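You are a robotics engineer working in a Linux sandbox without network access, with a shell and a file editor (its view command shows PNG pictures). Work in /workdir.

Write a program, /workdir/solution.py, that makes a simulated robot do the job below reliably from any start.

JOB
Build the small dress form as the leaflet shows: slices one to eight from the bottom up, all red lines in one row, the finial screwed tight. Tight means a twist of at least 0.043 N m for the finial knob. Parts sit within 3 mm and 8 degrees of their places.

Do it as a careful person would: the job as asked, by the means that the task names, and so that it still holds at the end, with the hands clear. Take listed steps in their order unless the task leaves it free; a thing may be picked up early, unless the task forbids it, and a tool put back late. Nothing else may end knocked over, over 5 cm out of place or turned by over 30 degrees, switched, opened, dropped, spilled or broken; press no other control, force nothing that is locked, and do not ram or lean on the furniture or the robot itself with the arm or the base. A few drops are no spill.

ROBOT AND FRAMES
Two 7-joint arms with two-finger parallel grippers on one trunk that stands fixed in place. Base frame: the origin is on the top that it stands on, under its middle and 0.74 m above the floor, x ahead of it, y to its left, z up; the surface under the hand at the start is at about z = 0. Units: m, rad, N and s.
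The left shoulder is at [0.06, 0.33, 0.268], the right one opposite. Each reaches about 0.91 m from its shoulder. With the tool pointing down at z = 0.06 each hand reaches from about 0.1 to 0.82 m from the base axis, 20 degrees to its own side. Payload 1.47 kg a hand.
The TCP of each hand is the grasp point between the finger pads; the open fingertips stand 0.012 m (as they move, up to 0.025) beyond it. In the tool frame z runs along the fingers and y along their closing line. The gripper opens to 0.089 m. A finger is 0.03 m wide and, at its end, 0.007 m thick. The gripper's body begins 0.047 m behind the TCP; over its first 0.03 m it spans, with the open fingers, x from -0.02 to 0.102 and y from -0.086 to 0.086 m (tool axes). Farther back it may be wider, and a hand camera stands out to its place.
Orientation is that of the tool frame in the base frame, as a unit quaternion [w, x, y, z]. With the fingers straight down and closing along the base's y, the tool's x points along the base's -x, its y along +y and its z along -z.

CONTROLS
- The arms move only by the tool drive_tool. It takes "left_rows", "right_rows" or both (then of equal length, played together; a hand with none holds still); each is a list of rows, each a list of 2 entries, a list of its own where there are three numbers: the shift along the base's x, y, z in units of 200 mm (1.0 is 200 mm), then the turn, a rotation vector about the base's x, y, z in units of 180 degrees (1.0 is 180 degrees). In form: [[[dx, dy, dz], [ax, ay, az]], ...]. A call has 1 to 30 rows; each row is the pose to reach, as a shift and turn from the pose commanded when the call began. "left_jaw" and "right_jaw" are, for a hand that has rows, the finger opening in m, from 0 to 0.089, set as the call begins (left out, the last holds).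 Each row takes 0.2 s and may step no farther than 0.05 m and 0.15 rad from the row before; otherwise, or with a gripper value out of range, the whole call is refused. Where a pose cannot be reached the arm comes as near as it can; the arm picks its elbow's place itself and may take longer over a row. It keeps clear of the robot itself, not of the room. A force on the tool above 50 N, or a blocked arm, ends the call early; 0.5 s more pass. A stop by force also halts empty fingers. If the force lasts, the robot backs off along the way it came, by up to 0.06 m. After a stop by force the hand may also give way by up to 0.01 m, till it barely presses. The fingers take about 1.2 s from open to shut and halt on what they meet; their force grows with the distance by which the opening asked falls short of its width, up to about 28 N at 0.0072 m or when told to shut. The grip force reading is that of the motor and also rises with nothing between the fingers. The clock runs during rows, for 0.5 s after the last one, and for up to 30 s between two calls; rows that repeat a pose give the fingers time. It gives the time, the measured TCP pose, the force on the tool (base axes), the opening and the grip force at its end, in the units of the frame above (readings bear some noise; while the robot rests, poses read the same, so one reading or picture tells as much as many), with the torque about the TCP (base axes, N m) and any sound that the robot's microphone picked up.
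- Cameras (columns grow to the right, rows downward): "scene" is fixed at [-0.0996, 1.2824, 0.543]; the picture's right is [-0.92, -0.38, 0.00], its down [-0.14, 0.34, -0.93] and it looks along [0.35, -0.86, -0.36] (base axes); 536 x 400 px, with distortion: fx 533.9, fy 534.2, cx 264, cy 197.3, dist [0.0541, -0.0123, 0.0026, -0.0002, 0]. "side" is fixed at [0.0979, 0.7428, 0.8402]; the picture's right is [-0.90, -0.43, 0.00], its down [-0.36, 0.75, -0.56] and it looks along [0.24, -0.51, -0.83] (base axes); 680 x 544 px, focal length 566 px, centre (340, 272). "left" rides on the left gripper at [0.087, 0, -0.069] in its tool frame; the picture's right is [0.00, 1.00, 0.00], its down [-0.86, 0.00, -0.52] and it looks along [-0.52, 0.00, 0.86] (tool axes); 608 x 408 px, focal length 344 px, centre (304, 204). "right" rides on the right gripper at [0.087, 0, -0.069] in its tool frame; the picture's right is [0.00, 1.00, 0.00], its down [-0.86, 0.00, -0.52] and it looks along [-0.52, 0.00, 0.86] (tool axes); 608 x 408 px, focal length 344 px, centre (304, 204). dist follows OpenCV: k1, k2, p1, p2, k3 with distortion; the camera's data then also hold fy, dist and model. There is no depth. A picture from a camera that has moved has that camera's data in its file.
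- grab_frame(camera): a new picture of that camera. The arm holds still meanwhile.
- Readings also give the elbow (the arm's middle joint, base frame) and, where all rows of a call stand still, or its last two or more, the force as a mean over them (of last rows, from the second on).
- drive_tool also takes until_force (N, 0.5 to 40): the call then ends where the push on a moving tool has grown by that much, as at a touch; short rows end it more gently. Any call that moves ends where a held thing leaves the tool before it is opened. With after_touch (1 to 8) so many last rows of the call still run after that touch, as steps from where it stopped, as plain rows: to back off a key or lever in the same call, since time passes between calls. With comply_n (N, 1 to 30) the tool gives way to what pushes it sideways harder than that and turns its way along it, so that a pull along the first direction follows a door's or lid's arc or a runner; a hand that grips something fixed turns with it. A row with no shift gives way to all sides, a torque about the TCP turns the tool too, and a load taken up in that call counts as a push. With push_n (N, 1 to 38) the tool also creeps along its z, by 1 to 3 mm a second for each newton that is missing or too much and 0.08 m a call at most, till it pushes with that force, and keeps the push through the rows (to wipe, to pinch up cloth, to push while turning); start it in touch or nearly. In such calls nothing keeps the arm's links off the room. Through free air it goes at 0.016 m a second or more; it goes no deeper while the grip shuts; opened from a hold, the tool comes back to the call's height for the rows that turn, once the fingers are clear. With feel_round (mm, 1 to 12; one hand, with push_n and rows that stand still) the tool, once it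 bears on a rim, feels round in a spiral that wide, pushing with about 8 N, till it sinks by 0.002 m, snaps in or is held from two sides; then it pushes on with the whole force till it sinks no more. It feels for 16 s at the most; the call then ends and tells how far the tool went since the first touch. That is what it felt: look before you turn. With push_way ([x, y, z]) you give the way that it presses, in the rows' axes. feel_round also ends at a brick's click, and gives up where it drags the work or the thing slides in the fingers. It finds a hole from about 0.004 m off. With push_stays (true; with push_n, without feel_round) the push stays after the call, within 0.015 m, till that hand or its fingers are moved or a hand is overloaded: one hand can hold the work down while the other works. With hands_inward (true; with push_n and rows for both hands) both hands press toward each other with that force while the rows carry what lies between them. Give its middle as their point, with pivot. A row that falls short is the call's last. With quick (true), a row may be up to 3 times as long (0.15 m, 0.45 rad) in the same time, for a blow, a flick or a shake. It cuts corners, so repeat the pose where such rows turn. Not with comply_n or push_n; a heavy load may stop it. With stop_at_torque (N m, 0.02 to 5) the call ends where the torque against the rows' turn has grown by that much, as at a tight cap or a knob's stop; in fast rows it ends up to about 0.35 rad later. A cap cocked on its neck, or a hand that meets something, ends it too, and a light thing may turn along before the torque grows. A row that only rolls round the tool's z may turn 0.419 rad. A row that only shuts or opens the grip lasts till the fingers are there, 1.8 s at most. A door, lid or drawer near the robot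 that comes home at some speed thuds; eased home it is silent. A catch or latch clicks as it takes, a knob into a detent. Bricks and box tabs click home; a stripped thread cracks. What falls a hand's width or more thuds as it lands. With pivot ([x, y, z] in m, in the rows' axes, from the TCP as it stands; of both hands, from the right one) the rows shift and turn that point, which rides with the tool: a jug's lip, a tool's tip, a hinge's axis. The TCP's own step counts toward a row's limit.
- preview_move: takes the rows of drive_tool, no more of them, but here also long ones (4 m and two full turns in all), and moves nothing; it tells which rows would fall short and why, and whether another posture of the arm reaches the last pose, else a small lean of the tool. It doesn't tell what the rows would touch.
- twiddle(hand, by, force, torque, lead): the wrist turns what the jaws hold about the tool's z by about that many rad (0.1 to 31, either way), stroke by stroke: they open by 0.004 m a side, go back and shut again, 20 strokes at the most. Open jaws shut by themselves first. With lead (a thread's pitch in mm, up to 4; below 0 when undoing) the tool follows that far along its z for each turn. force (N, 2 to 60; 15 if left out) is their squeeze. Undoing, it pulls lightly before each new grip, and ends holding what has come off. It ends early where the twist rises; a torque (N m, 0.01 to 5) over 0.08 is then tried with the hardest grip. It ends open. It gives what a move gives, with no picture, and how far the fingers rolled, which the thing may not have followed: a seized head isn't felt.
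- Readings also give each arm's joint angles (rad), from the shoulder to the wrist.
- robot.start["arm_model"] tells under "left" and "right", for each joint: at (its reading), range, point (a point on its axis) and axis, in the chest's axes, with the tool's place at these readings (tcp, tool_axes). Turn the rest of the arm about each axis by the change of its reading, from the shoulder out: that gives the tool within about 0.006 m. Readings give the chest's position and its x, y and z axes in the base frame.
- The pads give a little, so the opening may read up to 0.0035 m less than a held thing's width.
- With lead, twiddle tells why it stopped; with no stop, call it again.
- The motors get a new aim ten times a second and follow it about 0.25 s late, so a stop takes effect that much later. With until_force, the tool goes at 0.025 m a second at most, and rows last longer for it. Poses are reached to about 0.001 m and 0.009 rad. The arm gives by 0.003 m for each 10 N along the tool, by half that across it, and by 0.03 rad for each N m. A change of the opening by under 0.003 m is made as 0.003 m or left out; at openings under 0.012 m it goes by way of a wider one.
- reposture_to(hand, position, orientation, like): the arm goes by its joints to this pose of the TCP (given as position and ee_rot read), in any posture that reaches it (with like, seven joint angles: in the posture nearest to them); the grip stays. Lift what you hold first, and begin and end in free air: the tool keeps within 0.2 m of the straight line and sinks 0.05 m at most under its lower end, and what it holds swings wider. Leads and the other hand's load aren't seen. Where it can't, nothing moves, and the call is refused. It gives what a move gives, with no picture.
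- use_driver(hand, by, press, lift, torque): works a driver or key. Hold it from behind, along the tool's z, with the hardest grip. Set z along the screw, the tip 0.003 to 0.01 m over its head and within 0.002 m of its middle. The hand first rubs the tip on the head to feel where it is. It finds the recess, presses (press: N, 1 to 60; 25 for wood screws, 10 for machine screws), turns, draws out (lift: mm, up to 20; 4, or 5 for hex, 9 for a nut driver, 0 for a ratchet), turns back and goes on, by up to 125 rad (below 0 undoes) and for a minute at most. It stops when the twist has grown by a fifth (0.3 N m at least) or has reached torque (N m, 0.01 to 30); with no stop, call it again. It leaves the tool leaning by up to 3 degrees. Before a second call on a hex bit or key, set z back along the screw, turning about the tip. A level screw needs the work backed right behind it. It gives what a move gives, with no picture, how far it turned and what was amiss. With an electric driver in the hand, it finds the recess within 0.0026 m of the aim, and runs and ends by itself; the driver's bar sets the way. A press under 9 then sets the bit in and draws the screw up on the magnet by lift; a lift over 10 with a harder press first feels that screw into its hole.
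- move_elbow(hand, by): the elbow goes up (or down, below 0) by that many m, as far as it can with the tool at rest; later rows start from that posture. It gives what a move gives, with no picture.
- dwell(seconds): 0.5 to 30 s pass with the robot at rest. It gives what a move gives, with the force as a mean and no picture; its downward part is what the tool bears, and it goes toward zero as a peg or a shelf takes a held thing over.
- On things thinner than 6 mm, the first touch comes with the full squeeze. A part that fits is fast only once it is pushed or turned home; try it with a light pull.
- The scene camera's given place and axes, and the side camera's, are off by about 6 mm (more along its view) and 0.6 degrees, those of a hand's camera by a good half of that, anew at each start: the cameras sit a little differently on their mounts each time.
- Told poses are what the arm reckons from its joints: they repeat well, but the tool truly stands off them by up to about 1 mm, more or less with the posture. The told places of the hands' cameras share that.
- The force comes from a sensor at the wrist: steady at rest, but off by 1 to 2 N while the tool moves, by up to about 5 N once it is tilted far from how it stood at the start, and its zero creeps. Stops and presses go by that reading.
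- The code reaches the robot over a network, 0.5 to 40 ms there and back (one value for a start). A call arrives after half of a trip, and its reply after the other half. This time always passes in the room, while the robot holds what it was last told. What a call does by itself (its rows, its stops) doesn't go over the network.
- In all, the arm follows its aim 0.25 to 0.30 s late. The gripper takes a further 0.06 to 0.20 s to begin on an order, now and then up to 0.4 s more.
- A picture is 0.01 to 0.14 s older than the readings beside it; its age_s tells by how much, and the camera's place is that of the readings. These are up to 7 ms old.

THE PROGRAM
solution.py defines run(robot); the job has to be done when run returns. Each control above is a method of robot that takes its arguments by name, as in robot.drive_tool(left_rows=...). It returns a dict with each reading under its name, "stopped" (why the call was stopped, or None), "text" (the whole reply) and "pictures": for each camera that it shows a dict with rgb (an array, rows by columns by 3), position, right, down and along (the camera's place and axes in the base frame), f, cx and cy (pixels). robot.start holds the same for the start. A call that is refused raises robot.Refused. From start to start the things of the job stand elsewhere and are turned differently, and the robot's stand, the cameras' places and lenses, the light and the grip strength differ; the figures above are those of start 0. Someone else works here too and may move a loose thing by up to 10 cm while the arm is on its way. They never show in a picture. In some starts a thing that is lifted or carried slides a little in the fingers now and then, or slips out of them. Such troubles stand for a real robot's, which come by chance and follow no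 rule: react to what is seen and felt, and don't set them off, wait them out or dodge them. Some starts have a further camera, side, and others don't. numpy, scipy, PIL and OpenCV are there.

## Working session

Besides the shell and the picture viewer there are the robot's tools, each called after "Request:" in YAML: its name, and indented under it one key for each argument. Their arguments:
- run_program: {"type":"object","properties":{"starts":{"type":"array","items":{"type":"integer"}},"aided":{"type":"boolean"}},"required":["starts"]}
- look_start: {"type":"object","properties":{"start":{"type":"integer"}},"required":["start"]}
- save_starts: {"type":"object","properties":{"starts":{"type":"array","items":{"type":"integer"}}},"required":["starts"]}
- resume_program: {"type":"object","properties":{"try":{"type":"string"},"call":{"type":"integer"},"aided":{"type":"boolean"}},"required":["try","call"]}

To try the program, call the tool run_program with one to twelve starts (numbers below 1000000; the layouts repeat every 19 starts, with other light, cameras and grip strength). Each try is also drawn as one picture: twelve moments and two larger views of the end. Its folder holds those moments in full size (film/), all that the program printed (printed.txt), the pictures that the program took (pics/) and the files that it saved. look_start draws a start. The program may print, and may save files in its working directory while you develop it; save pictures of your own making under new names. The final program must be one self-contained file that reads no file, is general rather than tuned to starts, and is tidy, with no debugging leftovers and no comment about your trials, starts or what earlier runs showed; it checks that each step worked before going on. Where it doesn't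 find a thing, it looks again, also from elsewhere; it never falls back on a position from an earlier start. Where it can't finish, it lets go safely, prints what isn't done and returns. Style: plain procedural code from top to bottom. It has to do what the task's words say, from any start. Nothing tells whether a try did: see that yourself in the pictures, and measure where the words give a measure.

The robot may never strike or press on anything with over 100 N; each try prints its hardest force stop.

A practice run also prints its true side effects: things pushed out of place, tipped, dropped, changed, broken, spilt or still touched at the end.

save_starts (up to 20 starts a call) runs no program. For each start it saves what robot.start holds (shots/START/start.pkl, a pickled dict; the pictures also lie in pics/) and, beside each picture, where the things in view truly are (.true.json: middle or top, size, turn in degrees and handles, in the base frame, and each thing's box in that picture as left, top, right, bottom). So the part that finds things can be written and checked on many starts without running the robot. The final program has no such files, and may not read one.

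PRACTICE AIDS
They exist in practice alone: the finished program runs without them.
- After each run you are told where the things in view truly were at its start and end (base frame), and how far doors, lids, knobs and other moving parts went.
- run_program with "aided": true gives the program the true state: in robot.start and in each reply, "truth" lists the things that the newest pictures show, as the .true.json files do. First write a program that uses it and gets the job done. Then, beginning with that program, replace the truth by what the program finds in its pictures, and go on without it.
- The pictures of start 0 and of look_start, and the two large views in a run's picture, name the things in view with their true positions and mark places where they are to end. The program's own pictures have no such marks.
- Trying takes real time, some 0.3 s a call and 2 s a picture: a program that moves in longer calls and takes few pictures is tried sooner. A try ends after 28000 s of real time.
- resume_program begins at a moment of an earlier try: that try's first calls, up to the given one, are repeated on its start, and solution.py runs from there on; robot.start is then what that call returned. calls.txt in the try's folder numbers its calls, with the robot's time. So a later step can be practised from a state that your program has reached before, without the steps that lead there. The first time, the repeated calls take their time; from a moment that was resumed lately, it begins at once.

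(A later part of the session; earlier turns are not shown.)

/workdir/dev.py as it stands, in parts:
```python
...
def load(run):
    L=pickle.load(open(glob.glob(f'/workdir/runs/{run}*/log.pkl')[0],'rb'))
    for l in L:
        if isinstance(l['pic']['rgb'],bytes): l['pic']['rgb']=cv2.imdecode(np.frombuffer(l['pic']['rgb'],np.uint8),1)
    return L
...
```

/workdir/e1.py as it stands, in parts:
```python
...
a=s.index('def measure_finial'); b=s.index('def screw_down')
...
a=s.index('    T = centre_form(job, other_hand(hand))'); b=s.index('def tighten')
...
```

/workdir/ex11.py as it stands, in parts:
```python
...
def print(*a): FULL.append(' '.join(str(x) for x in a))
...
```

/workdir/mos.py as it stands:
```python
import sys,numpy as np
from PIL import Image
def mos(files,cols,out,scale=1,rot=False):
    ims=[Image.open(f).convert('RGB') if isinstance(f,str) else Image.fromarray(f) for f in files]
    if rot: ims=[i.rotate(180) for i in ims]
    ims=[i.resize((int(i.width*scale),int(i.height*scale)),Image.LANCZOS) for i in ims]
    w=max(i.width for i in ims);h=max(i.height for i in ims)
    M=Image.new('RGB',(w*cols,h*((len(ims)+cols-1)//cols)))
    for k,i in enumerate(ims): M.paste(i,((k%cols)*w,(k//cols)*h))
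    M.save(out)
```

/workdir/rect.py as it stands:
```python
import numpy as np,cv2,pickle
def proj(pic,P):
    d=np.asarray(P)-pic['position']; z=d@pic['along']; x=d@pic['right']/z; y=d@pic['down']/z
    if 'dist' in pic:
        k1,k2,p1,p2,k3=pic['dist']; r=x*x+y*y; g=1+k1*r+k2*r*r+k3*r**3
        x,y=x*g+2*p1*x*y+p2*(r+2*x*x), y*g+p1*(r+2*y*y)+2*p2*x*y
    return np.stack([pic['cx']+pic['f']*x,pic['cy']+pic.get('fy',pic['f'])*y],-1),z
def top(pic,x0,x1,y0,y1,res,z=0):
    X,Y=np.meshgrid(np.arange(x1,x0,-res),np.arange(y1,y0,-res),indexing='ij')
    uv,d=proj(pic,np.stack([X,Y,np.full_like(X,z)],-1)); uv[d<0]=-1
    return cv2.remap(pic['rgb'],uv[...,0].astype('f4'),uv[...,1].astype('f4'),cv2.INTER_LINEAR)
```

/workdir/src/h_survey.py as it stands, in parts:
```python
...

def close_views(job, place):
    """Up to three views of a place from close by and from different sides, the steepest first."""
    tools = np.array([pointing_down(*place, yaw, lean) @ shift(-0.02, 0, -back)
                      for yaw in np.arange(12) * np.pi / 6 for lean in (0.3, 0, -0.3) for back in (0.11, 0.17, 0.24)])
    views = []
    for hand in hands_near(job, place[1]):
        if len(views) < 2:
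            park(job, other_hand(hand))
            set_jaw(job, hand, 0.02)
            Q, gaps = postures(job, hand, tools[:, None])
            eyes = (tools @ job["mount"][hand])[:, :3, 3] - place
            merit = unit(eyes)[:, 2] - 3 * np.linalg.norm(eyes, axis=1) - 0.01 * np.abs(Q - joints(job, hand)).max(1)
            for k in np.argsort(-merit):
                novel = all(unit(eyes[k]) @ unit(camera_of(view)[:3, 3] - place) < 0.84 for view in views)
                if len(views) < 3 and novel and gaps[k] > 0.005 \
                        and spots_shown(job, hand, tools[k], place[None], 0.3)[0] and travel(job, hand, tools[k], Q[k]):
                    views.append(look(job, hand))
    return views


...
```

Request:
run_program:
  starts: [175,176,177,178,179,180,181,182,183,184,185,186]

```text
start 175: the program ran to its end; ended at 789 s after 498 calls; force stops 0; side effects: none; picture: runs/060_start175/film.png
truly, at the start (base frame, m): dress form foot middle [0.278, 0.213, 0.015], turned -135.0 degrees; turned stem middle [0.157, 0.067, 0.018], turned 121.0 degrees; oval plate middle [0.272, 0.373, 0.016], turned -90.0 degrees; thigh slice middle [0.359, 0.047, 0.019], turned -86.0 degrees; hip slice middle [0.445, 0.497, 0.019], turned -97.0 degrees; high hip slice middle [0.444, -0.077, 0.019], turned -81.0 degrees; waist slice middle [0.361, 0.345, 0.019], turned -105.0 degrees; midriff slice middle [0.32, -0.057, 0.019], turned 121.0 degrees; bust slice middle [0.161, 0.482, 0.013], turned -59.0 degrees; chest slice middle [0.438, 0.047, 0.019], turned -88.0 degrees; shoulder slice middle [0.356, 0.497, 0.019], turned -82.0 degrees; neck block middle [0.425, 0.366, 0.018], turned 154.0 degrees; finial knob middle [0.218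, -0.162, 0.011], turned 57.0 degrees; stem tray middle [0.357, -0.015, 0.005], turned -90.0 degrees; slice tray middle [0.357, 0.435, 0.005], turned -90.0 degrees; dress form leaflet middle [0.619, 0.255, 0.133], turned -94.0 degrees
truly, at the end (base frame, m): dress form foot middle [0.278, 0.213, 0.015], turned -135.0 degrees; turned stem middle [0.278, 0.213, 0.036], turned 136.0 degrees; oval plate middle [0.279, 0.212, 0.056], turned -134.0 degrees; thigh slice middle [0.279, 0.211, 0.071], turned -134.0 degrees; hip slice middle [0.279, 0.211, 0.089], turned -134.0 degrees; high hip slice middle [0.279, 0.211, 0.107], turned -134.0 degrees; waist slice middle [0.277, 0.212, 0.124], turned -134.0 degrees; midriff slice middle [0.276, 0.214, 0.142], turned -134.0 degrees; bust slice middle [0.274, 0.215, 0.16], turned -133.0 degrees; chest slice middle [0.274, 0.215, 0.178], turned -133.0 degrees; shoulder slice middle [0.277, 0.213, 0.196], turned -135.0 degrees; neck block middle [0.277, 0.212, 0.213], turned 46.0 degrees; finial knob middle [0.277, 0.212, 0.228], turned 71.0 degrees; yellow t-shirt middle [0.341, 0.757, 0.032], its own corners (two of the hem, then the upper outer ends) [[0.337, 0.836, 0.001], [0.345, 0.764, 0.001], [0.243, 0.708, 0.001], [0.418, 0.812, 0.001]], the middle of its top edge [0.318, 0.673, 0.005], 20% lying open; slice tray middle [0.357, 0.435, 0.005], turned -90.0 degrees; stem tray middle [0.357, -0.015, 0.005], turned -90.0 degrees
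#78 t97 grasp right stem -> None
#365 t446 grasp left neck block -> None
The dress form is built and its finial is tight. t790 calls 498 cpu 47 lower 27 left tool 1 travel fails 1 leant 0 staged 1

start 176: the program ran to its end; ended at 1071 s after 628 calls; force stops 0; side effects: none; picture: runs/060_start176/film.png
truly, at the start (base frame, m): dress form foot middle [0.292, 0.007, 0.015], turned -67.0 degrees; turned stem middle [0.259, -0.157, 0.024], turned -28.0 degrees; oval plate middle [0.272, 0.173, 0.016], turned -90.0 degrees; thigh slice middle [0.368, -0.158, 0.019], turned -85.0 degrees; hip slice middle [0.456, 0.191, 0.019], turned 97.0 degrees; high hip slice middle [0.457, -0.28, 0.019], turned -80.0 degrees; waist slice middle [0.356, 0.173, 0.019], turned -93.0 degrees; midriff slice middle [0.361, -0.263, 0.019], turned 84.0 degrees; bust slice middle [0.285, 0.311, 0.019], turned -49.0 degrees; chest slice middle [0.447, -0.156, 0.019], turned -87.0 degrees; shoulder slice middle [0.168, 0.271, 0.013], turned -80.0 degrees; neck block middle [0.37, 0.306, 0.018], turned -95.0 degrees; finial knob middle [0.271, -0.232, 0.017], turned 135.0 degrees; dress form leaflet middle [0.62, 0.007, 0.133], turned -89.0 degrees; stem tray middle [0.368, -0.22, 0.005], turned -89.0 degrees; slice tray middle [0.357, 0.235, 0.005], turned -90.0 degrees
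truly, at the end (base frame, m): dress form foot middle [0.293, 0.007, 0.015], turned -67.0 degrees; turned stem middle [0.293, 0.008, 0.036], turned 23.0 degrees; oval plate middle [0.294, 0.008, 0.056], turned -67.0 degrees; thigh slice middle [0.295, 0.009, 0.071], turned -67.0 degrees; hip slice middle [0.295, 0.009, 0.089], turned -67.0 degrees; high hip slice middle [0.294, 0.008, 0.107], turned -67.0 degrees; waist slice middle [0.292, 0.008, 0.124], turned -67.0 degrees; midriff slice middle [0.29, 0.007, 0.142], turned -66.0 degrees; bust slice middle [0.288, 0.006, 0.16], turned -66.0 degrees; chest slice middle [0.288, 0.006, 0.178], turned -66.0 degrees; shoulder slice middle [0.291, 0.008, 0.196], turned -68.0 degrees; neck block middle [0.292, 0.008, 0.213], turned -65.0 degrees; finial knob middle [0.292, 0.008, 0.228], turned -169.0 degrees; yellow t-shirt middle [0.341, 0.557, 0.032], its own corners (two of the hem, then the upper outer ends) [[0.337, 0.636, 0.001], [0.345, 0.564, 0.001], [0.243, 0.508, 0.001], [0.418, 0.612, 0.001]], the middle of its top edge [0.318, 0.473, 0.005], 20% lying open; slice tray middle [0.357, 0.235, 0.005], turned -90.0 degrees; stem tray middle [0.368, -0.22, 0.005], turned -89.0 degrees
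#349 t434 set_on left neck block -> False
The dress form is built and its finial is tight. t1071 calls 628 cpu 116 lower 20 left tool 2 travel fails 1 leant 0 staged 3

start 177: the program ran to its end; ended at 756 s after 448 calls; force stops 0; side effects: none; picture: runs/060_start177/film.png
truly, at the start (base frame, m): dress form foot middle [0.227, 0.156, 0.015], turned 47.0 degrees; turned stem middle [0.221, -0.003, 0.024], turned -90.0 degrees; oval plate middle [0.222, 0.323, 0.016], turned -90.0 degrees; thigh slice middle [0.309, -0.003, 0.019], turned -86.0 degrees; hip slice middle [0.395, 0.447, 0.019], turned -97.0 degrees; high hip slice middle [0.392, -0.142, 0.019], turned 31.0 degrees; waist slice middle [0.305, 0.311, 0.019], turned 124.0 degrees; midriff slice middle [0.287, -0.147, 0.019], turned 63.0 degrees; bust slice middle [0.095, 0.442, 0.013], turned 151.0 degrees; chest slice middle [0.392, -0.021, 0.019], turned -76.0 degrees; shoulder slice middle [0.306, 0.447, 0.019], turned -82.0 degrees; neck block middle [0.415, 0.353, 0.018], turned 163.0 degrees; finial knob middle [0.416, -0.219, 0.011], turned 180.0 degrees; dress form leaflet middle [0.571, 0.134, 0.133], turned -87.0 degrees; slice tray middle [0.307, 0.385, 0.005], turned -90.0 degrees; stem tray middle [0.307, -0.065, 0.005], turned -90.0 degrees
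truly, at the end (base frame, m): dress form foot middle [0.227, 0.156, 0.015], turned 47.0 degrees; turned stem middle [0.227, 0.156, 0.036], turned -44.0 degrees; oval plate middle [0.226, 0.157, 0.056], turned 45.0 degrees; thigh slice middle [0.225, 0.158, 0.071], turned 46.0 degrees; hip slice middle [0.225, 0.158, 0.089], turned 46.0 degrees; high hip slice middle [0.226, 0.157, 0.107], turned 46.0 degrees; waist slice middle [0.227, 0.156, 0.124], turned 46.0 degrees; midriff slice middle [0.229, 0.154, 0.142], turned 47.0 degrees; bust slice middle [0.231, 0.153, 0.16], turned 47.0 degrees; chest slice middle [0.231, 0.153, 0.178], turned 47.0 degrees; shoulder slice middle [0.227, 0.155, 0.196], turned 46.0 degrees; neck block middle [0.227, 0.155, 0.213], turned 47.0 degrees; finial knob middle [0.227, 0.155, 0.228], turned -163.0 degrees; yellow t-shirt middle [0.291, 0.707, 0.032], its own corners (two of the hem, then the upper outer ends) [[0.287, 0.786, 0.001], [0.295, 0.714, 0.001], [0.193, 0.658, 0.001], [0.368, 0.762, 0.001]], the middle of its top edge [0.268, 0.623, 0.005], 20% lying open; slice tray middle [0.307, 0.385, 0.005], turned -90.0 degrees; stem tray middle [0.307, -0.065, 0.005], turned -90.0 degrees
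The dress form is built and its finial is tight. t756 calls 448 cpu 20 lower 23 left tool 0 travel fails 0 leant 0 staged 2

start 178: the program ran to its end; ended at 764 s after 441 calls; force stops 0; side effects: none; picture: runs/060_start178/film.png
truly, at the start (base frame, m): dress form foot middle [0.214, 0.01, 0.015], turned 139.0 degrees; turned stem middle [0.083, -0.145, 0.018], turned 108.0 degrees; oval plate middle [0.172, 0.173, 0.016], turned -90.0 degrees; thigh slice middle [0.263, -0.159, 0.019], turned -82.0 degrees; hip slice middle [0.345, 0.297, 0.019], turned -97.0 degrees; high hip slice middle [0.172, -0.288, 0.019], turned 80.0 degrees; waist slice middle [0.256, 0.173, 0.019], turned -93.0 degrees; midriff slice middle [0.338, -0.372, 0.013], turned 153.0 degrees; bust slice middle [0.059, 0.212, 0.013], turned -79.0 degrees; chest slice middle [0.334, -0.13, 0.019], turned 93.0 degrees; shoulder slice middle [0.215, 0.295, 0.019], turned -99.0 degrees; neck block middle [0.322, 0.149, 0.018], turned 180.0 degrees; finial knob middle [0.182, -0.213, 0.017], turned -71.0 degrees; dress form leaflet middle [0.52, 0.003, 0.133], turned -90.0 degrees; stem tray middle [0.265, -0.221, 0.005], turned -86.0 degrees; slice tray middle [0.257, 0.235, 0.005], turned -90.0 degrees
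truly, at the end (base frame, m): dress form foot middle [0.214, 0.01, 0.015], turned 139.0 degrees; turned stem middle [0.214, 0.011, 0.036], turned 140.0 degrees; oval plate middle [0.214, 0.01, 0.056], turned 140.0 degrees; thigh slice middle [0.213, 0.009, 0.071], turned 140.0 degrees; hip slice middle [0.213, 0.01, 0.089], turned 140.0 degrees; high hip slice middle [0.213, 0.01, 0.107], turned 140.0 degrees; waist slice middle [0.215, 0.012, 0.124], turned 140.0 degrees; midriff slice middle [0.216, 0.014, 0.142], turned 140.0 degrees; bust slice middle [0.218, 0.015, 0.16], turned 141.0 degrees; chest slice middle [0.218, 0.015, 0.178], turned 140.0 degrees; shoulder slice middle [0.215, 0.012, 0.196], turned 138.0 degrees; neck block middle [0.215, 0.011, 0.213], turned 139.0 degrees; finial knob middle [0.215, 0.011, 0.228], turned -77.0 degrees; yellow t-shirt middle [0.241, 0.557, 0.032], its own corners (two of the hem, then the upper outer ends) [[0.237, 0.636, 0.001], [0.245, 0.564, 0.001], [0.143, 0.508, 0.001], [0.318, 0.612, 0.001]], the middle of its top edge [0.218, 0.473, 0.005], 20% lying open; stem tray middle [0.265, -0.221, 0.005], turned -86.0 degrees; slice tray middle [0.257, 0.235, 0.005], turned -90.0 degrees
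#103 t138 grasp right plate -> None
#395 t524 has_caught left -> True
The dress form is built and its finial is tight. t764 calls 441 cpu 34 lower 14 left tool 0 travel fails 0 leant 0 staged 2

start 179: the program ran to its end; ended at 680 s after 414 calls; force stops 0; side effects: none; picture: runs/060_start179/film.png
truly, at the start (base frame, m): dress form foot middle [0.364, -0.036, 0.015], turned -110.0 degrees; turned stem middle [0.16, -0.137, 0.018], turned -117.0 degrees; oval plate middle [0.271, 0.122, 0.016], turned -88.0 degrees; thigh slice middle [0.359, -0.203, 0.019], turned -86.0 degrees; hip slice middle [0.439, 0.253, 0.019], turned -95.0 degrees; high hip slice middle [0.444, -0.327, 0.019], turned -81.0 degrees; waist slice middle [0.356, 0.126, 0.019], turned -91.0 degrees; midriff slice middle [0.354, -0.327, 0.019], turned -84.0 degrees; bust slice middle [0.26, 0.247, 0.019], turned -97.0 degrees; chest slice middle [0.457, -0.183, 0.019], turned 95.0 degrees; shoulder slice middle [0.35, 0.249, 0.019], turned -80.0 degrees; neck block middle [0.466, 0.156, 0.018], turned 28.0 degrees; finial knob middle [0.462, -0.41, 0.011], turned 10.0 degrees; dress form leaflet middle [0.63, -0.045, 0.133], turned -89.0 degrees; stem tray middle [0.357, -0.265, 0.005], turned -90.0 degrees; slice tray middle [0.354, 0.188, 0.005], turned -88.0 degrees
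truly, at the end (base frame, m): dress form foot middle [0.364, -0.036, 0.015], turned -110.0 degrees; turned stem middle [0.364, -0.036, 0.036], turned 161.0 degrees; oval plate middle [0.365, -0.037, 0.056], turned -109.0 degrees; thigh slice middle [0.365, -0.037, 0.071], turned -109.0 degrees; hip slice middle [0.365, -0.038, 0.089], turned -109.0 degrees; high hip slice middle [0.364, -0.038, 0.107], turned -109.0 degrees; waist slice middle [0.363, -0.037, 0.124], turned -109.0 degrees; midriff slice middle [0.36, -0.037, 0.142], turned -109.0 degrees; bust slice middle [0.359, -0.036, 0.16], turned -109.0 degrees; chest slice middle [0.359, -0.036, 0.178], turned -109.0 degrees; shoulder slice middle [0.362, -0.037, 0.196], turned -110.0 degrees; neck block middle [0.363, -0.037, 0.213], turned -18.0 degrees; finial knob middle [0.363, -0.037, 0.228], turned 114.0 degrees; yellow t-shirt middle [0.341, 0.507, 0.032], its own corners (two of the hem, then the upper outer ends) [[0.337, 0.586, 0.001], [0.345, 0.514, 0.001], [0.243, 0.458, 0.001], [0.418, 0.562, 0.001]], the middle of its top edge [0.318, 0.423, 0.005], 20% lying open; slice tray middle [0.354, 0.188, 0.005], turned -88.0 degrees; stem tray middle [0.357, -0.265, 0.005], turned -90.0 degrees
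The dress form is built and its finial is tight. t680 calls 414 cpu 18 lower 20 left tool 0 travel fails 0 leant 0 staged 0

start 180: the program ran to its end; ended at 832 s after 495 calls; force stops 0; side effects: none; picture: runs/060_start180/film.png
truly, at the start (base frame, m): dress form foot middle [0.276, 0.216, 0.015], turned -70.0 degrees; turned stem middle [0.023, 0.085, 0.018], turned 32.0 degrees; oval plate middle [0.172, 0.373, 0.016], turned -90.0 degrees; thigh slice middle [0.272, 0.037, 0.019], turned -87.0 degrees; hip slice middle [0.346, 0.455, 0.019], turned 87.0 degrees; high hip slice middle [0.355, -0.089, 0.019], turned -82.0 degrees; waist slice middle [0.256, 0.373, 0.019], turned -93.0 degrees; midriff slice middle [0.248, -0.053, 0.019], turned 4.0 degrees; bust slice middle [0.053, 0.489, 0.013], turned -168.0 degrees; chest slice middle [0.352, 0.035, 0.019], turned -89.0 degrees; shoulder slice middle [0.217, 0.497, 0.019], turned 119.0 degrees; neck block middle [0.314, 0.373, 0.018], turned -3.0 degrees; finial knob middle [0.283, -0.137, 0.017], turned 131.0 degrees; dress form leaflet middle [0.521, 0.21, 0.133], turned -90.0 degrees; yellow t-shirt middle [0.241, 0.757, 0.032], its own corners (two of the hem, then the upper outer ends) [[0.237, 0.836, 0.001], [0.245, 0.764, 0.001], [0.143, 0.708, 0.001], [0.318, 0.812, 0.001]], the middle of its top edge [0.218, 0.673, 0.005], 20% lying open; stem tray middle [0.269, -0.026, 0.005], turned -91.0 degrees
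truly, at the end (base frame, m): dress form foot middle [0.276, 0.216, 0.015], turned -70.0 degrees; turned stem middle [0.276, 0.216, 0.036], turned 110.0 degrees; oval plate middle [0.277, 0.217, 0.056], turned -70.0 degrees; thigh slice middle [0.279, 0.217, 0.071], turned -70.0 degrees; hip slice middle [0.279, 0.217, 0.089], turned -70.0 degrees; high hip slice middle [0.278, 0.218, 0.107], turned -70.0 degrees; waist slice middle [0.277, 0.217, 0.124], turned -70.0 degrees; midriff slice middle [0.275, 0.216, 0.142], turned -70.0 degrees; bust slice middle [0.273, 0.215, 0.16], turned -70.0 degrees; chest slice middle [0.272, 0.216, 0.178], turned -70.0 degrees; shoulder slice middle [0.276, 0.217, 0.196], turned -72.0 degrees; neck block middle [0.277, 0.217, 0.213], turned -71.0 degrees; finial knob middle [0.277, 0.217, 0.228], turned 122.0 degrees; yellow t-shirt middle [0.241, 0.757, 0.032], its own corners (two of the hem, then the upper outer ends) [[0.237, 0.836, 0.001], [0.245, 0.764, 0.001], [0.143, 0.708, 0.001], [0.318, 0.812, 0.001]], the middle of its top edge [0.218, 0.673, 0.005], 20% lying open; slice tray middle [0.257, 0.435, 0.005], turned -90.0 degrees; stem tray middle [0.269, -0.026, 0.005], turned -91.0 degrees
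#353 t457 set_on left slice 8 -> False
The dress form is built and its finial is tight. t832 calls 495 cpu 36 lower 16 left tool 1 travel fails 1 leant 0 staged 4

start 181: the program ran to its end; ended at 854 s after 515 calls; force stops 0; side effects: none; picture: runs/060_start181/film.png
truly, at the start (base frame, m): dress form foot middle [0.388, 0.009, 0.015], turned -155.0 degrees; turned stem middle [0.142, -0.106, 0.018], turned -132.0 degrees; oval plate middle [0.272, 0.173, 0.016], turned -90.0 degrees; thigh slice middle [0.359, -0.153, 0.019], turned -86.0 degrees; hip slice middle [0.445, 0.297, 0.019], turned -97.0 degrees; high hip slice middle [0.444, -0.277, 0.019], turned -81.0 degrees; waist slice middle [0.356, 0.173, 0.019], turned -93.0 degrees; midriff slice middle [0.267, -0.267, 0.019], turned -15.0 degrees; bust slice middle [0.12, 0.216, 0.013], turned -103.0 degrees; chest slice middle [0.438, -0.153, 0.019], turned -88.0 degrees; shoulder slice middle [0.306, 0.279, 0.019], turned -148.0 degrees; neck block middle [0.41, 0.165, 0.018], turned 20.0 degrees; finial knob middle [0.233, -0.367, 0.011], turned 163.0 degrees; dress form leaflet middle [0.618, 0.026, 0.133], turned -86.0 degrees; stem tray middle [0.357, -0.215, 0.005], turned -90.0 degrees; slice tray middle [0.357, 0.235, 0.005], turned -90.0 degrees
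truly, at the end (base frame, m): dress form foot middle [0.388, 0.009, 0.015], turned -155.0 degrees; turned stem middle [0.388, 0.009, 0.036], turned -154.0 degrees; oval plate middle [0.389, 0.008, 0.056], turned -154.0 degrees; thigh slice middle [0.39, 0.007, 0.071], turned -154.0 degrees; hip slice middle [0.39, 0.008, 0.089], turned -154.0 degrees; high hip slice middle [0.39, 0.009, 0.107], turned -154.0 degrees; waist slice middle [0.389, 0.01, 0.124], turned -153.0 degrees; midriff slice middle [0.388, 0.012, 0.142], turned -153.0 degrees; bust slice middle [0.387, 0.014, 0.16], turned -152.0 degrees; chest slice middle [0.387, 0.013, 0.178], turned -154.0 degrees; shoulder slice middle [0.388, 0.01, 0.196], turned -155.0 degrees; neck block middle [0.389, 0.009, 0.213], turned -65.0 degrees; finial knob middle [0.389, 0.009, 0.228], turned -170.0 degrees; yellow t-shirt middle [0.341, 0.557, 0.032], its own corners (two of the hem, then the upper outer ends) [[0.337, 0.636, 0.001], [0.345, 0.564, 0.001], [0.243, 0.508, 0.001], [0.418, 0.612, 0.001]], the middle of its top edge [0.318, 0.473, 0.005], 20% lying open; slice tray middle [0.357, 0.235, 0.005], turned -90.0 degrees; stem tray middle [0.357, -0.215, 0.005], turned -90.0 degrees
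#93 t119 grasp left plate -> None
#272 t351 set_on left slice 6 -> False
The dress form is built and its finial is tight. t854 calls 515 cpu 52 lower 33 left tool 1 travel fails 1 leant 0 staged 2

start 182: the program ran to its end; ended at 699 s after 408 calls; force stops 0; side effects: none; picture: runs/060_start182/film.png
truly, at the start (base frame, m): dress form foot middle [0.33, 0.102, 0.015], turned -100.0 degrees; turned stem middle [0.255, -0.055, 0.024], turned -90.0 degrees; oval plate middle [0.272, 0.273, 0.016], turned -90.0 degrees; thigh slice middle [0.34, -0.082, 0.019], turned -104.0 degrees; hip slice middle [0.445, 0.397, 0.019], turned -97.0 degrees; high hip slice middle [0.429, -0.179, 0.019], turned -81.0 degrees; waist slice middle [0.356, 0.273, 0.019], turned -93.0 degrees; midriff slice middle [0.338, -0.179, 0.019], turned -84.0 degrees; bust slice middle [0.183, 0.389, 0.013], turned -20.0 degrees; chest slice middle [0.423, -0.055, 0.019], turned -88.0 degrees; shoulder slice middle [0.356, 0.397, 0.019], turned -82.0 degrees; neck block middle [0.43, 0.279, 0.018], turned 66.0 degrees; finial knob middle [0.23, -0.165, 0.017], turned -117.0 degrees; dress form leaflet middle [0.618, 0.129, 0.133], turned -92.0 degrees; stem tray middle [0.341, -0.117, 0.005], turned -90.0 degrees; slice tray middle [0.357, 0.335, 0.005], turned -90.0 degrees
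truly, at the end (base frame, m): dress form foot middle [0.33, 0.102, 0.015], turned -100.0 degrees; turned stem middle [0.33, 0.102, 0.036], turned -100.0 degrees; oval plate middle [0.331, 0.102, 0.056], turned -100.0 degrees; thigh slice middle [0.332, 0.102, 0.071], turned -99.0 degrees; hip slice middle [0.333, 0.101, 0.089], turned -99.0 degrees; high hip slice middle [0.332, 0.101, 0.107], turned -99.0 degrees; waist slice middle [0.33, 0.102, 0.124], turned -98.0 degrees; midriff slice middle [0.328, 0.102, 0.142], turned -99.0 degrees; bust slice middle [0.326, 0.103, 0.16], turned -99.0 degrees; chest slice middle [0.326, 0.103, 0.178], turned -99.0 degrees; shoulder slice middle [0.33, 0.102, 0.196], turned -100.0 degrees; neck block middle [0.33, 0.102, 0.213], turned -9.0 degrees; finial knob middle [0.33, 0.102, 0.228], turned -96.0 degrees; yellow t-shirt middle [0.341, 0.657, 0.032], its own corners (two of the hem, then the upper outer ends) [[0.337, 0.736, 0.001], [0.345, 0.664, 0.001], [0.243, 0.608, 0.001], [0.418, 0.712, 0.001]], the middle of its top edge [0.318, 0.573, 0.005], 20% lying open; slice tray middle [0.357, 0.335, 0.005], turned -90.0 degrees; stem tray middle [0.341, -0.117, 0.005], turned -90.0 degrees
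The dress form is built and its finial is tight. t699 calls 408 cpu 21 lower 14 left tool 0 travel fails 0 leant 0 staged 1

start 183: the program ran to its end; ended at 728 s after 428 calls; force stops 0; side effects: none; picture: runs/060_start183/film.png
truly, at the start (base frame, m): dress form foot middle [0.351, 0.104, 0.015], turned -163.0 degrees; turned stem middle [0.138, -0.04, 0.018], turned -145.0 degrees; oval plate middle [0.272, 0.273, 0.016], turned -90.0 degrees; thigh slice middle [0.282, -0.101, 0.019], turned -74.0 degrees; hip slice middle [0.445, 0.397, 0.019], turned -97.0 degrees; high hip slice middle [0.444, -0.177, 0.019], turned -81.0 degrees; waist slice middle [0.361, 0.249, 0.019], turned -25.0 degrees; midriff slice middle [0.354, -0.209, 0.019], turned -152.0 degrees; bust slice middle [0.266, 0.398, 0.019], turned -99.0 degrees; chest slice middle [0.438, -0.053, 0.019], turned -88.0 degrees; shoulder slice middle [0.356, 0.397, 0.019], turned -82.0 degrees; neck block middle [0.442, 0.307, 0.018], turned -44.0 degrees; finial knob middle [0.436, -0.264, 0.011], turned 54.0 degrees; stem tray middle [0.357, -0.115, 0.005], turned -90.0 degrees; dress form leaflet middle [0.616, 0.085, 0.133], turned -87.0 degrees; slice tray middle [0.357, 0.335, 0.005], turned -90.0 degrees
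truly, at the end (base frame, m): dress form foot middle [0.351, 0.104, 0.015], turned -163.0 degrees; turned stem middle [0.351, 0.104, 0.036], turned -163.0 degrees; oval plate middle [0.352, 0.103, 0.056], turned -162.0 degrees; thigh slice middle [0.352, 0.102, 0.071], turned -162.0 degrees; hip slice middle [0.352, 0.102, 0.089], turned -162.0 degrees; high hip slice middle [0.352, 0.103, 0.107], turned -162.0 degrees; waist slice middle [0.351, 0.105, 0.124], turned -162.0 degrees; midriff slice middle [0.35, 0.107, 0.142], turned -161.0 degrees; bust slice middle [0.349, 0.108, 0.16], turned -160.0 degrees; chest slice middle [0.349, 0.108, 0.178], turned -162.0 degrees; shoulder slice middle [0.35, 0.105, 0.196], turned -164.0 degrees; neck block middle [0.35, 0.104, 0.213], turned -73.0 degrees; finial knob middle [0.35, 0.104, 0.228], turned 74.0 degrees; yellow t-shirt middle [0.341, 0.657, 0.032], its own corners (two of the hem, then the upper outer ends) [[0.337, 0.736, 0.001], [0.345, 0.664, 0.001], [0.243, 0.608, 0.001], [0.418, 0.712, 0.001]], the middle of its top edge [0.318, 0.573, 0.005], 20% lying open; slice tray middle [0.357, 0.335, 0.005], turned -90.0 degrees; stem tray middle [0.357, -0.115, 0.005], turned -90.0 degrees
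#161 t206 set_on left slice 2 -> False
The dress form is built and its finial is tight. t728 calls 428 cpu 34 lower 15 left tool 1 travel fails 1 leant 0 staged 0

start 184: the program ran to its end; ended at 712 s after 408 calls; force stops 0; side effects: none; picture: runs/060_start184/film.png
truly, at the start (base frame, m): dress form foot middle [0.351, 0.014, 0.015], turned -15.0 degrees; turned stem middle [0.145, -0.104, 0.018], turned 161.0 degrees; oval plate middle [0.266, 0.173, 0.016], turned -88.0 degrees; thigh slice middle [0.376, -0.184, 0.019], turned -91.0 degrees; hip slice middle [0.436, 0.301, 0.019], turned -95.0 degrees; high hip slice middle [0.449, -0.283, 0.019], turned 161.0 degrees; waist slice middle [0.37, 0.166, 0.019], turned 170.0 degrees; midriff slice middle [0.343, -0.279, 0.019], turned 115.0 degrees; bust slice middle [0.184, 0.286, 0.013], turned 74.0 degrees; chest slice middle [0.455, -0.192, 0.019], turned -93.0 degrees; shoulder slice middle [0.347, 0.299, 0.019], turned -80.0 degrees; neck block middle [0.437, 0.178, 0.018], turned -89.0 degrees; finial knob middle [0.278, -0.232, 0.017], turned 123.0 degrees; stem tray middle [0.368, -0.246, 0.005], turned -95.0 degrees; dress form leaflet middle [0.626, 0.009, 0.133], turned -90.0 degrees; slice tray middle [0.35, 0.237, 0.005], turned -89.0 degrees
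truly, at the end (base frame, m): dress form foot middle [0.351, 0.014, 0.015], turned -15.0 degrees; turned stem middle [0.351, 0.014, 0.036], turned 166.0 degrees; oval plate middle [0.352, 0.015, 0.056], turned -14.0 degrees; thigh slice middle [0.352, 0.016, 0.071], turned -14.0 degrees; hip slice middle [0.352, 0.016, 0.089], turned -14.0 degrees; high hip slice middle [0.352, 0.015, 0.107], turned -14.0 degrees; waist slice middle [0.352, 0.013, 0.124], turned -15.0 degrees; midriff slice middle [0.351, 0.011, 0.142], turned -14.0 degrees; bust slice middle [0.35, 0.009, 0.16], turned -14.0 degrees; chest slice middle [0.35, 0.009, 0.178], turned -14.0 degrees; shoulder slice middle [0.351, 0.012, 0.196], turned -15.0 degrees; neck block middle [0.351, 0.013, 0.213], turned -103.0 degrees; finial knob middle [0.351, 0.013, 0.228], turned 109.0 degrees; yellow t-shirt middle [0.341, 0.557, 0.032], its own corners (two of the hem, then the upper outer ends) [[0.337, 0.636, 0.001], [0.345, 0.564, 0.001], [0.243, 0.508, 0.001], [0.418, 0.612, 0.001]], the middle of its top edge [0.318, 0.473, 0.005], 20% lying open; stem tray middle [0.368, -0.246, 0.005], turned -95.0 degrees; slice tray middle [0.35, 0.237, 0.005], turned -89.0 degrees
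The dress form is built and its finial is tight. t712 calls 408 cpu 19 lower 14 left tool 0 travel fails 0 leant 0 staged 1

start 185: the program ran to its end; ended at 793 s after 478 calls; force stops 0; side effects: none; picture: runs/060_start185/film.png
truly, at the start (base frame, m): dress form foot middle [0.254, 0.015, 0.015], turned 24.0 degrees; turned stem middle [0.054, -0.158, 0.018], turned -131.0 degrees; oval plate middle [0.172, 0.173, 0.016], turned -90.0 degrees; thigh slice middle [0.277, -0.164, 0.019], turned -89.0 degrees; hip slice middle [0.345, 0.297, 0.019], turned -97.0 degrees; high hip slice middle [0.357, -0.292, 0.019], turned -84.0 degrees; waist slice middle [0.242, 0.148, 0.019], turned -90.0 degrees; midriff slice middle [0.267, -0.288, 0.019], turned -87.0 degrees; bust slice middle [0.068, 0.197, 0.013], turned 18.0 degrees; chest slice middle [0.357, -0.168, 0.019], turned -91.0 degrees; shoulder slice middle [0.2, 0.29, 0.019], turned -142.0 degrees; neck block middle [0.315, 0.182, 0.018], turned 114.0 degrees; finial knob middle [0.168, -0.203, 0.017], turned -51.0 degrees; dress form leaflet middle [0.529, -0.001, 0.133], turned -89.0 degrees; slice tray middle [0.257, 0.235, 0.005], turned -90.0 degrees; stem tray middle [0.273, -0.226, 0.005], turned -93.0 degrees
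truly, at the end (base frame, m): dress form foot middle [0.254, 0.015, 0.015], turned 24.0 degrees; turned stem middle [0.254, 0.015, 0.036], turned -156.0 degrees; oval plate middle [0.254, 0.016, 0.056], turned 24.0 degrees; thigh slice middle [0.253, 0.017, 0.071], turned 25.0 degrees; hip slice middle [0.253, 0.017, 0.089], turned 25.0 degrees; high hip slice middle [0.253, 0.016, 0.107], turned 25.0 degrees; waist slice middle [0.253, 0.014, 0.124], turned 25.0 degrees; midriff slice middle [0.255, 0.012, 0.142], turned 26.0 degrees; bust slice middle [0.256, 0.011, 0.16], turned 27.0 degrees; chest slice middle [0.256, 0.011, 0.178], turned 25.0 degrees; shoulder slice middle [0.254, 0.015, 0.196], turned 23.0 degrees; neck block middle [0.254, 0.015, 0.213], turned 25.0 degrees; finial knob middle [0.254, 0.015, 0.228], turned -58.0 degrees; yellow t-shirt middle [0.241, 0.557, 0.032], its own corners (two of the hem, then the upper outer ends) [[0.237, 0.636, 0.001], [0.245, 0.564, 0.001], [0.143, 0.508, 0.001], [0.318, 0.612, 0.001]], the middle of its top edge [0.218, 0.473, 0.005], 20% lying open; stem tray middle [0.273, -0.226, 0.005], turned -93.0 degrees; slice tray middle [0.257, 0.235, 0.005], turned -90.0 degrees
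The dress form is built and its finial is tight. t793 calls 478 cpu 19 lower 34 left tool 0 travel fails 0 leant 0 staged 3

start 186: the program ran to its end; ended at 809 s after 468 calls; force stops 0; side effects: none; picture: runs/060_start186/film.png
truly, at the start (base frame, m): dress form foot middle [0.345, 0.114, 0.015], turned 8.0 degrees; turned stem middle [0.271, -0.053, 0.024], turned -90.0 degrees; oval plate middle [0.272, 0.273, 0.016], turned -90.0 degrees; thigh slice middle [0.359, -0.053, 0.019], turned -86.0 degrees; hip slice middle [0.445, 0.397, 0.019], turned -97.0 degrees; high hip slice middle [0.338, -0.145, 0.019], turned -15.0 degrees; waist slice middle [0.353, 0.248, 0.019], turned 176.0 degrees; midriff slice middle [0.248, -0.268, 0.013], turned 174.0 degrees; bust slice middle [0.285, 0.428, 0.019], turned 178.0 degrees; chest slice middle [0.458, -0.141, 0.019], turned 96.0 degrees; shoulder slice middle [0.144, 0.44, 0.013], turned -126.0 degrees; neck block middle [0.414, 0.282, 0.018], turned 89.0 degrees; finial knob middle [0.314, -0.269, 0.011], turned -121.0 degrees; stem tray middle [0.357, -0.115, 0.005], turned -90.0 degrees; dress form leaflet middle [0.625, 0.07, 0.133], turned -89.0 degrees; slice tray middle [0.357, 0.335, 0.005], turned -90.0 degrees
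truly, at the end (base frame, m): dress form foot middle [0.417, 0.092, 0.015], turned 7.0 degrees; turned stem middle [0.417, 0.092, 0.036], turned -83.0 degrees; oval plate middle [0.417, 0.093, 0.056], turned 7.0 degrees; thigh slice middle [0.417, 0.095, 0.071], turned 7.0 degrees; hip slice middle [0.417, 0.095, 0.089], turned 8.0 degrees; high hip slice middle [0.417, 0.094, 0.107], turned 8.0 degrees; waist slice middle [0.417, 0.092, 0.124], turned 8.0 degrees; midriff slice middle [0.417, 0.089, 0.142], turned 9.0 degrees; bust slice middle [0.417, 0.087, 0.16], turned 9.0 degrees; chest slice middle [0.417, 0.087, 0.178], turned 7.0 degrees; shoulder slice middle [0.416, 0.091, 0.196], turned 6.0 degrees; neck block middle [0.416, 0.092, 0.213], turned 9.0 degrees; finial knob middle [0.416, 0.092, 0.228], turned -20.0 degrees; yellow t-shirt middle [0.341, 0.657, 0.032], its own corners (two of the hem, then the upper outer ends) [[0.337, 0.736, 0.001], [0.345, 0.664, 0.001], [0.243, 0.608, 0.001], [0.418, 0.712, 0.001]], the middle of its top edge [0.318, 0.573, 0.005], 20% lying open; stem tray middle [0.357, -0.115, 0.005], turned -90.0 degrees; slice tray middle [0.357, 0.335, 0.005], turned -90.0 degrees
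#11 t17 calibrate left -> False
#331 in hand none slice 8
#334 t435 set_on left slice 8 -> False
The dress form is built and its finial is tight. t809 calls 468 cpu 29 lower 26 left tool 1 travel fails 1 leant 0 staged 2
```

View /workdir/runs/060_start176/film.png

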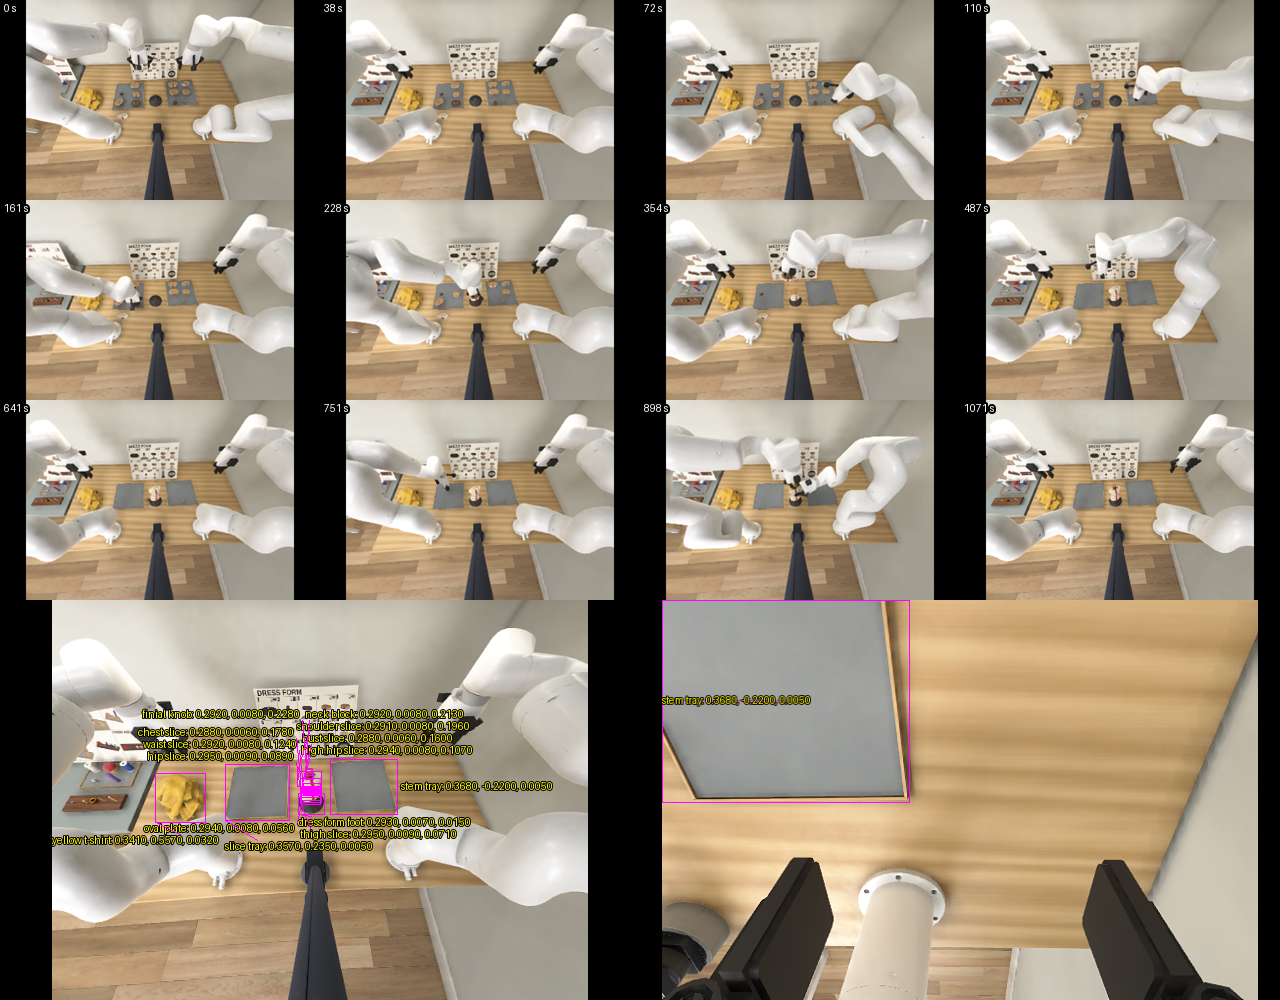

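```bash
cd /workdir && cp -r src old/src_060 && grep -h -E "lost hold|thud|leant|narrow" runs/060_start*/full.txt | cut -c1-140 | sort | uniq -c | sort -rn | head -30; for f in runs/060_start*/st_stem.pkl; do python3 - $f <<'E'
import sys,pickle
T=pickle.load(open('/workdir/truth0.pkl','rb')); f=sys.argv[1]; n=int(f.split('start')[1].split('/')[0]); st=pickle.load(open(f,'rb'))
print(n,'%.3f'%(st['room']['leaflet']-T[n%19]['dress form leaflet']['centre'][0]+0.105),end='; ')
E
done; echo; grep -n -E "neck block|lost" runs/060_start176/full.txt | cut -c1-150 | tail -50
```

```text
      3 The left hand has lost hold of: slice 8
      1 The left hand has lost hold of: slice 6
      1 The left hand has lost hold of: slice 2
      1 The left hand has lost hold of: plate
      1 The left hand has lost hold of: neck block
      1    ! 353 t457 reposture_to heard: thud|stopped (left hand): the held thing left the tool; the commanded pose is now the measured one
      1    ! 349 t434 reposture_to heard: thud|stopped (left hand): the held thing left the tool; the commanded pose is now the measured one
      1    ! 272 t351 reposture_to heard: thud|stopped (left hand): the held thing left the tool; the commanded pose is now the measured one
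175 0.002; 176 0.002; 177 0.000; 178 0.001; 179 0.002; 180 -0.000; 181 0.006; 182 0.002; 183 0.001; 184 -0.000; 185 0.002; 186 -0.003; 
330:   measure neck block [-0.6  0.   1.4 -0.  -0.1  0. ] edge 0.69 truth 
331:   measure neck block [-0.2 -0.2 -0.4 -0.  -0.3 -0. ] edge 0.68 truth 
332:#346 t429 grasp left neck block -> [0.000 -0.000 0.031 y150 t180]
335:#349 t434 set_on left neck block -> False
336:The left hand has lost hold of: neck block
344:#358 t445 examine neck block -> False
356:#375 t476 examine neck block -> False
360:#377 t478 examine neck block -> False
373:#399 t516 examine neck block -> False
381:#410 t541 examine neck block -> False
388:#417 t556 examine neck block -> False
395:#424 t569 examine neck block -> False
402:#433 t578 examine neck block -> False
415:#453 t618 examine neck block -> False
423:#463 t641 examine neck block -> False
430:#475 t655 examine neck block -> True
431:#475 t655 find_part neck block -> True
433:#475 t655 plan_grip neck block -> (left,([-0.018 0.000 -0.002 y-0 t61],0.0255,.),False)
434:#475 t655 make_room neck block -> False
437:#477 t668 free_spots left neck block -> ..
440:   measure neck block [-0.3  0.1 -0.5 -0.5 -1.1 -0. ] edge 0.68 truth 
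441:   measure neck block [-0.1  0.   0.   0.5  0.3 -0. ] edge 0.65 truth 
442:#485 t678 grasp left neck block -> [0.007 -0.000 0.016 y-0 t61]
446:#491 t688 put_down left neck block -> [0.393 0.192 0.016 y-64 t92]
454:#500 t698 examine neck block -> True
455:#500 t698 find_part neck block -> True
457:#500 t698 plan_grip neck block -> (left,([-0.018 -0.000 0.019 y-180 t101],0.0251,.),False)
458:#500 t698 make_room neck block -> False
461:#502 t704 free_spots left neck block -> ..
464:   measure neck block [-0.4 -0.1 -0.1  0.1  0.5  0. ] edge 0.67 truth 
465:   measure neck block [-0.3 -0.1  0.   0.   0.3  0. ] edge 0.72 truth 
466:#510 t713 grasp left neck block -> [-0.015 -0.000 0.021 y-180 t101]
470:#517 t728 put_down left neck block -> [0.412 0.257 0.008 y117 t24]
478:#526 t738 examine neck block -> True
479:#526 t738 find_part neck block -> True
481:#526 t738 plan_grip neck block -> (left,([0.000 -0.000 0.030 y120 t180],0.0256,.),True)
482:#526 t738 make_room neck block -> False
485:   measure neck block [-0.  -0.7  0.6 -0.   0.  -0. ] edge 0.66 truth 
486:   measure neck block [-0.   0.3 -0.9 -0.2  0.1  0. ] edge 0.66 truth 
487:#533 t754 grasp left neck block -> [0.001 0.001 0.031 y120 t180]
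489:   in hand neck block [ 0.9 -0.4 -0.  -0.2  0.4  0. ] edge 0.57 truth 
491:#537 t758 aim_on_top neck block -> [0.291 0.008 0.202 y-68 t0]
492:   in hand neck block [ 0.  -0.1  0.1 -0.3  0.2  0. ] edge 0.53 truth 
504:#556 t783 press_home left neck block -> True
505:#558 t785 square_up left neck block -> None
506:#558 t785 set_on left neck block -> True
507:   measure neck block [-0.8 -0.7 -0.8  0.  -0.  -0. ] edge 0.68 truth 
508:#561 t787 is_seated neck block -> True
509:#561 t787 add_part neck block -> True
521:   measure neck block [-1.3 -0.1 -1.2  0.   0.   0. ] edge 0.69 truth 
```

```bash
cd /workdir && cat > t40.py <<'E'
from dev import *
L=load('060_start176')
ims=[]
for l in L:
    if 350<=l['n']<=475 and l['tag'].startswith('close_views'):
        im=cv2.resize(l['pic']['rgb'],(228,153),interpolation=cv2.INTER_AREA).copy()
        cv2.putText(im,str(l['n']),(3,14),0,0.5,(255,0,0),1); ims.append(im)
print(len(ims))
mos(ims,6,'v/a.png')
E
python3 t40.py
```

```text
18
```

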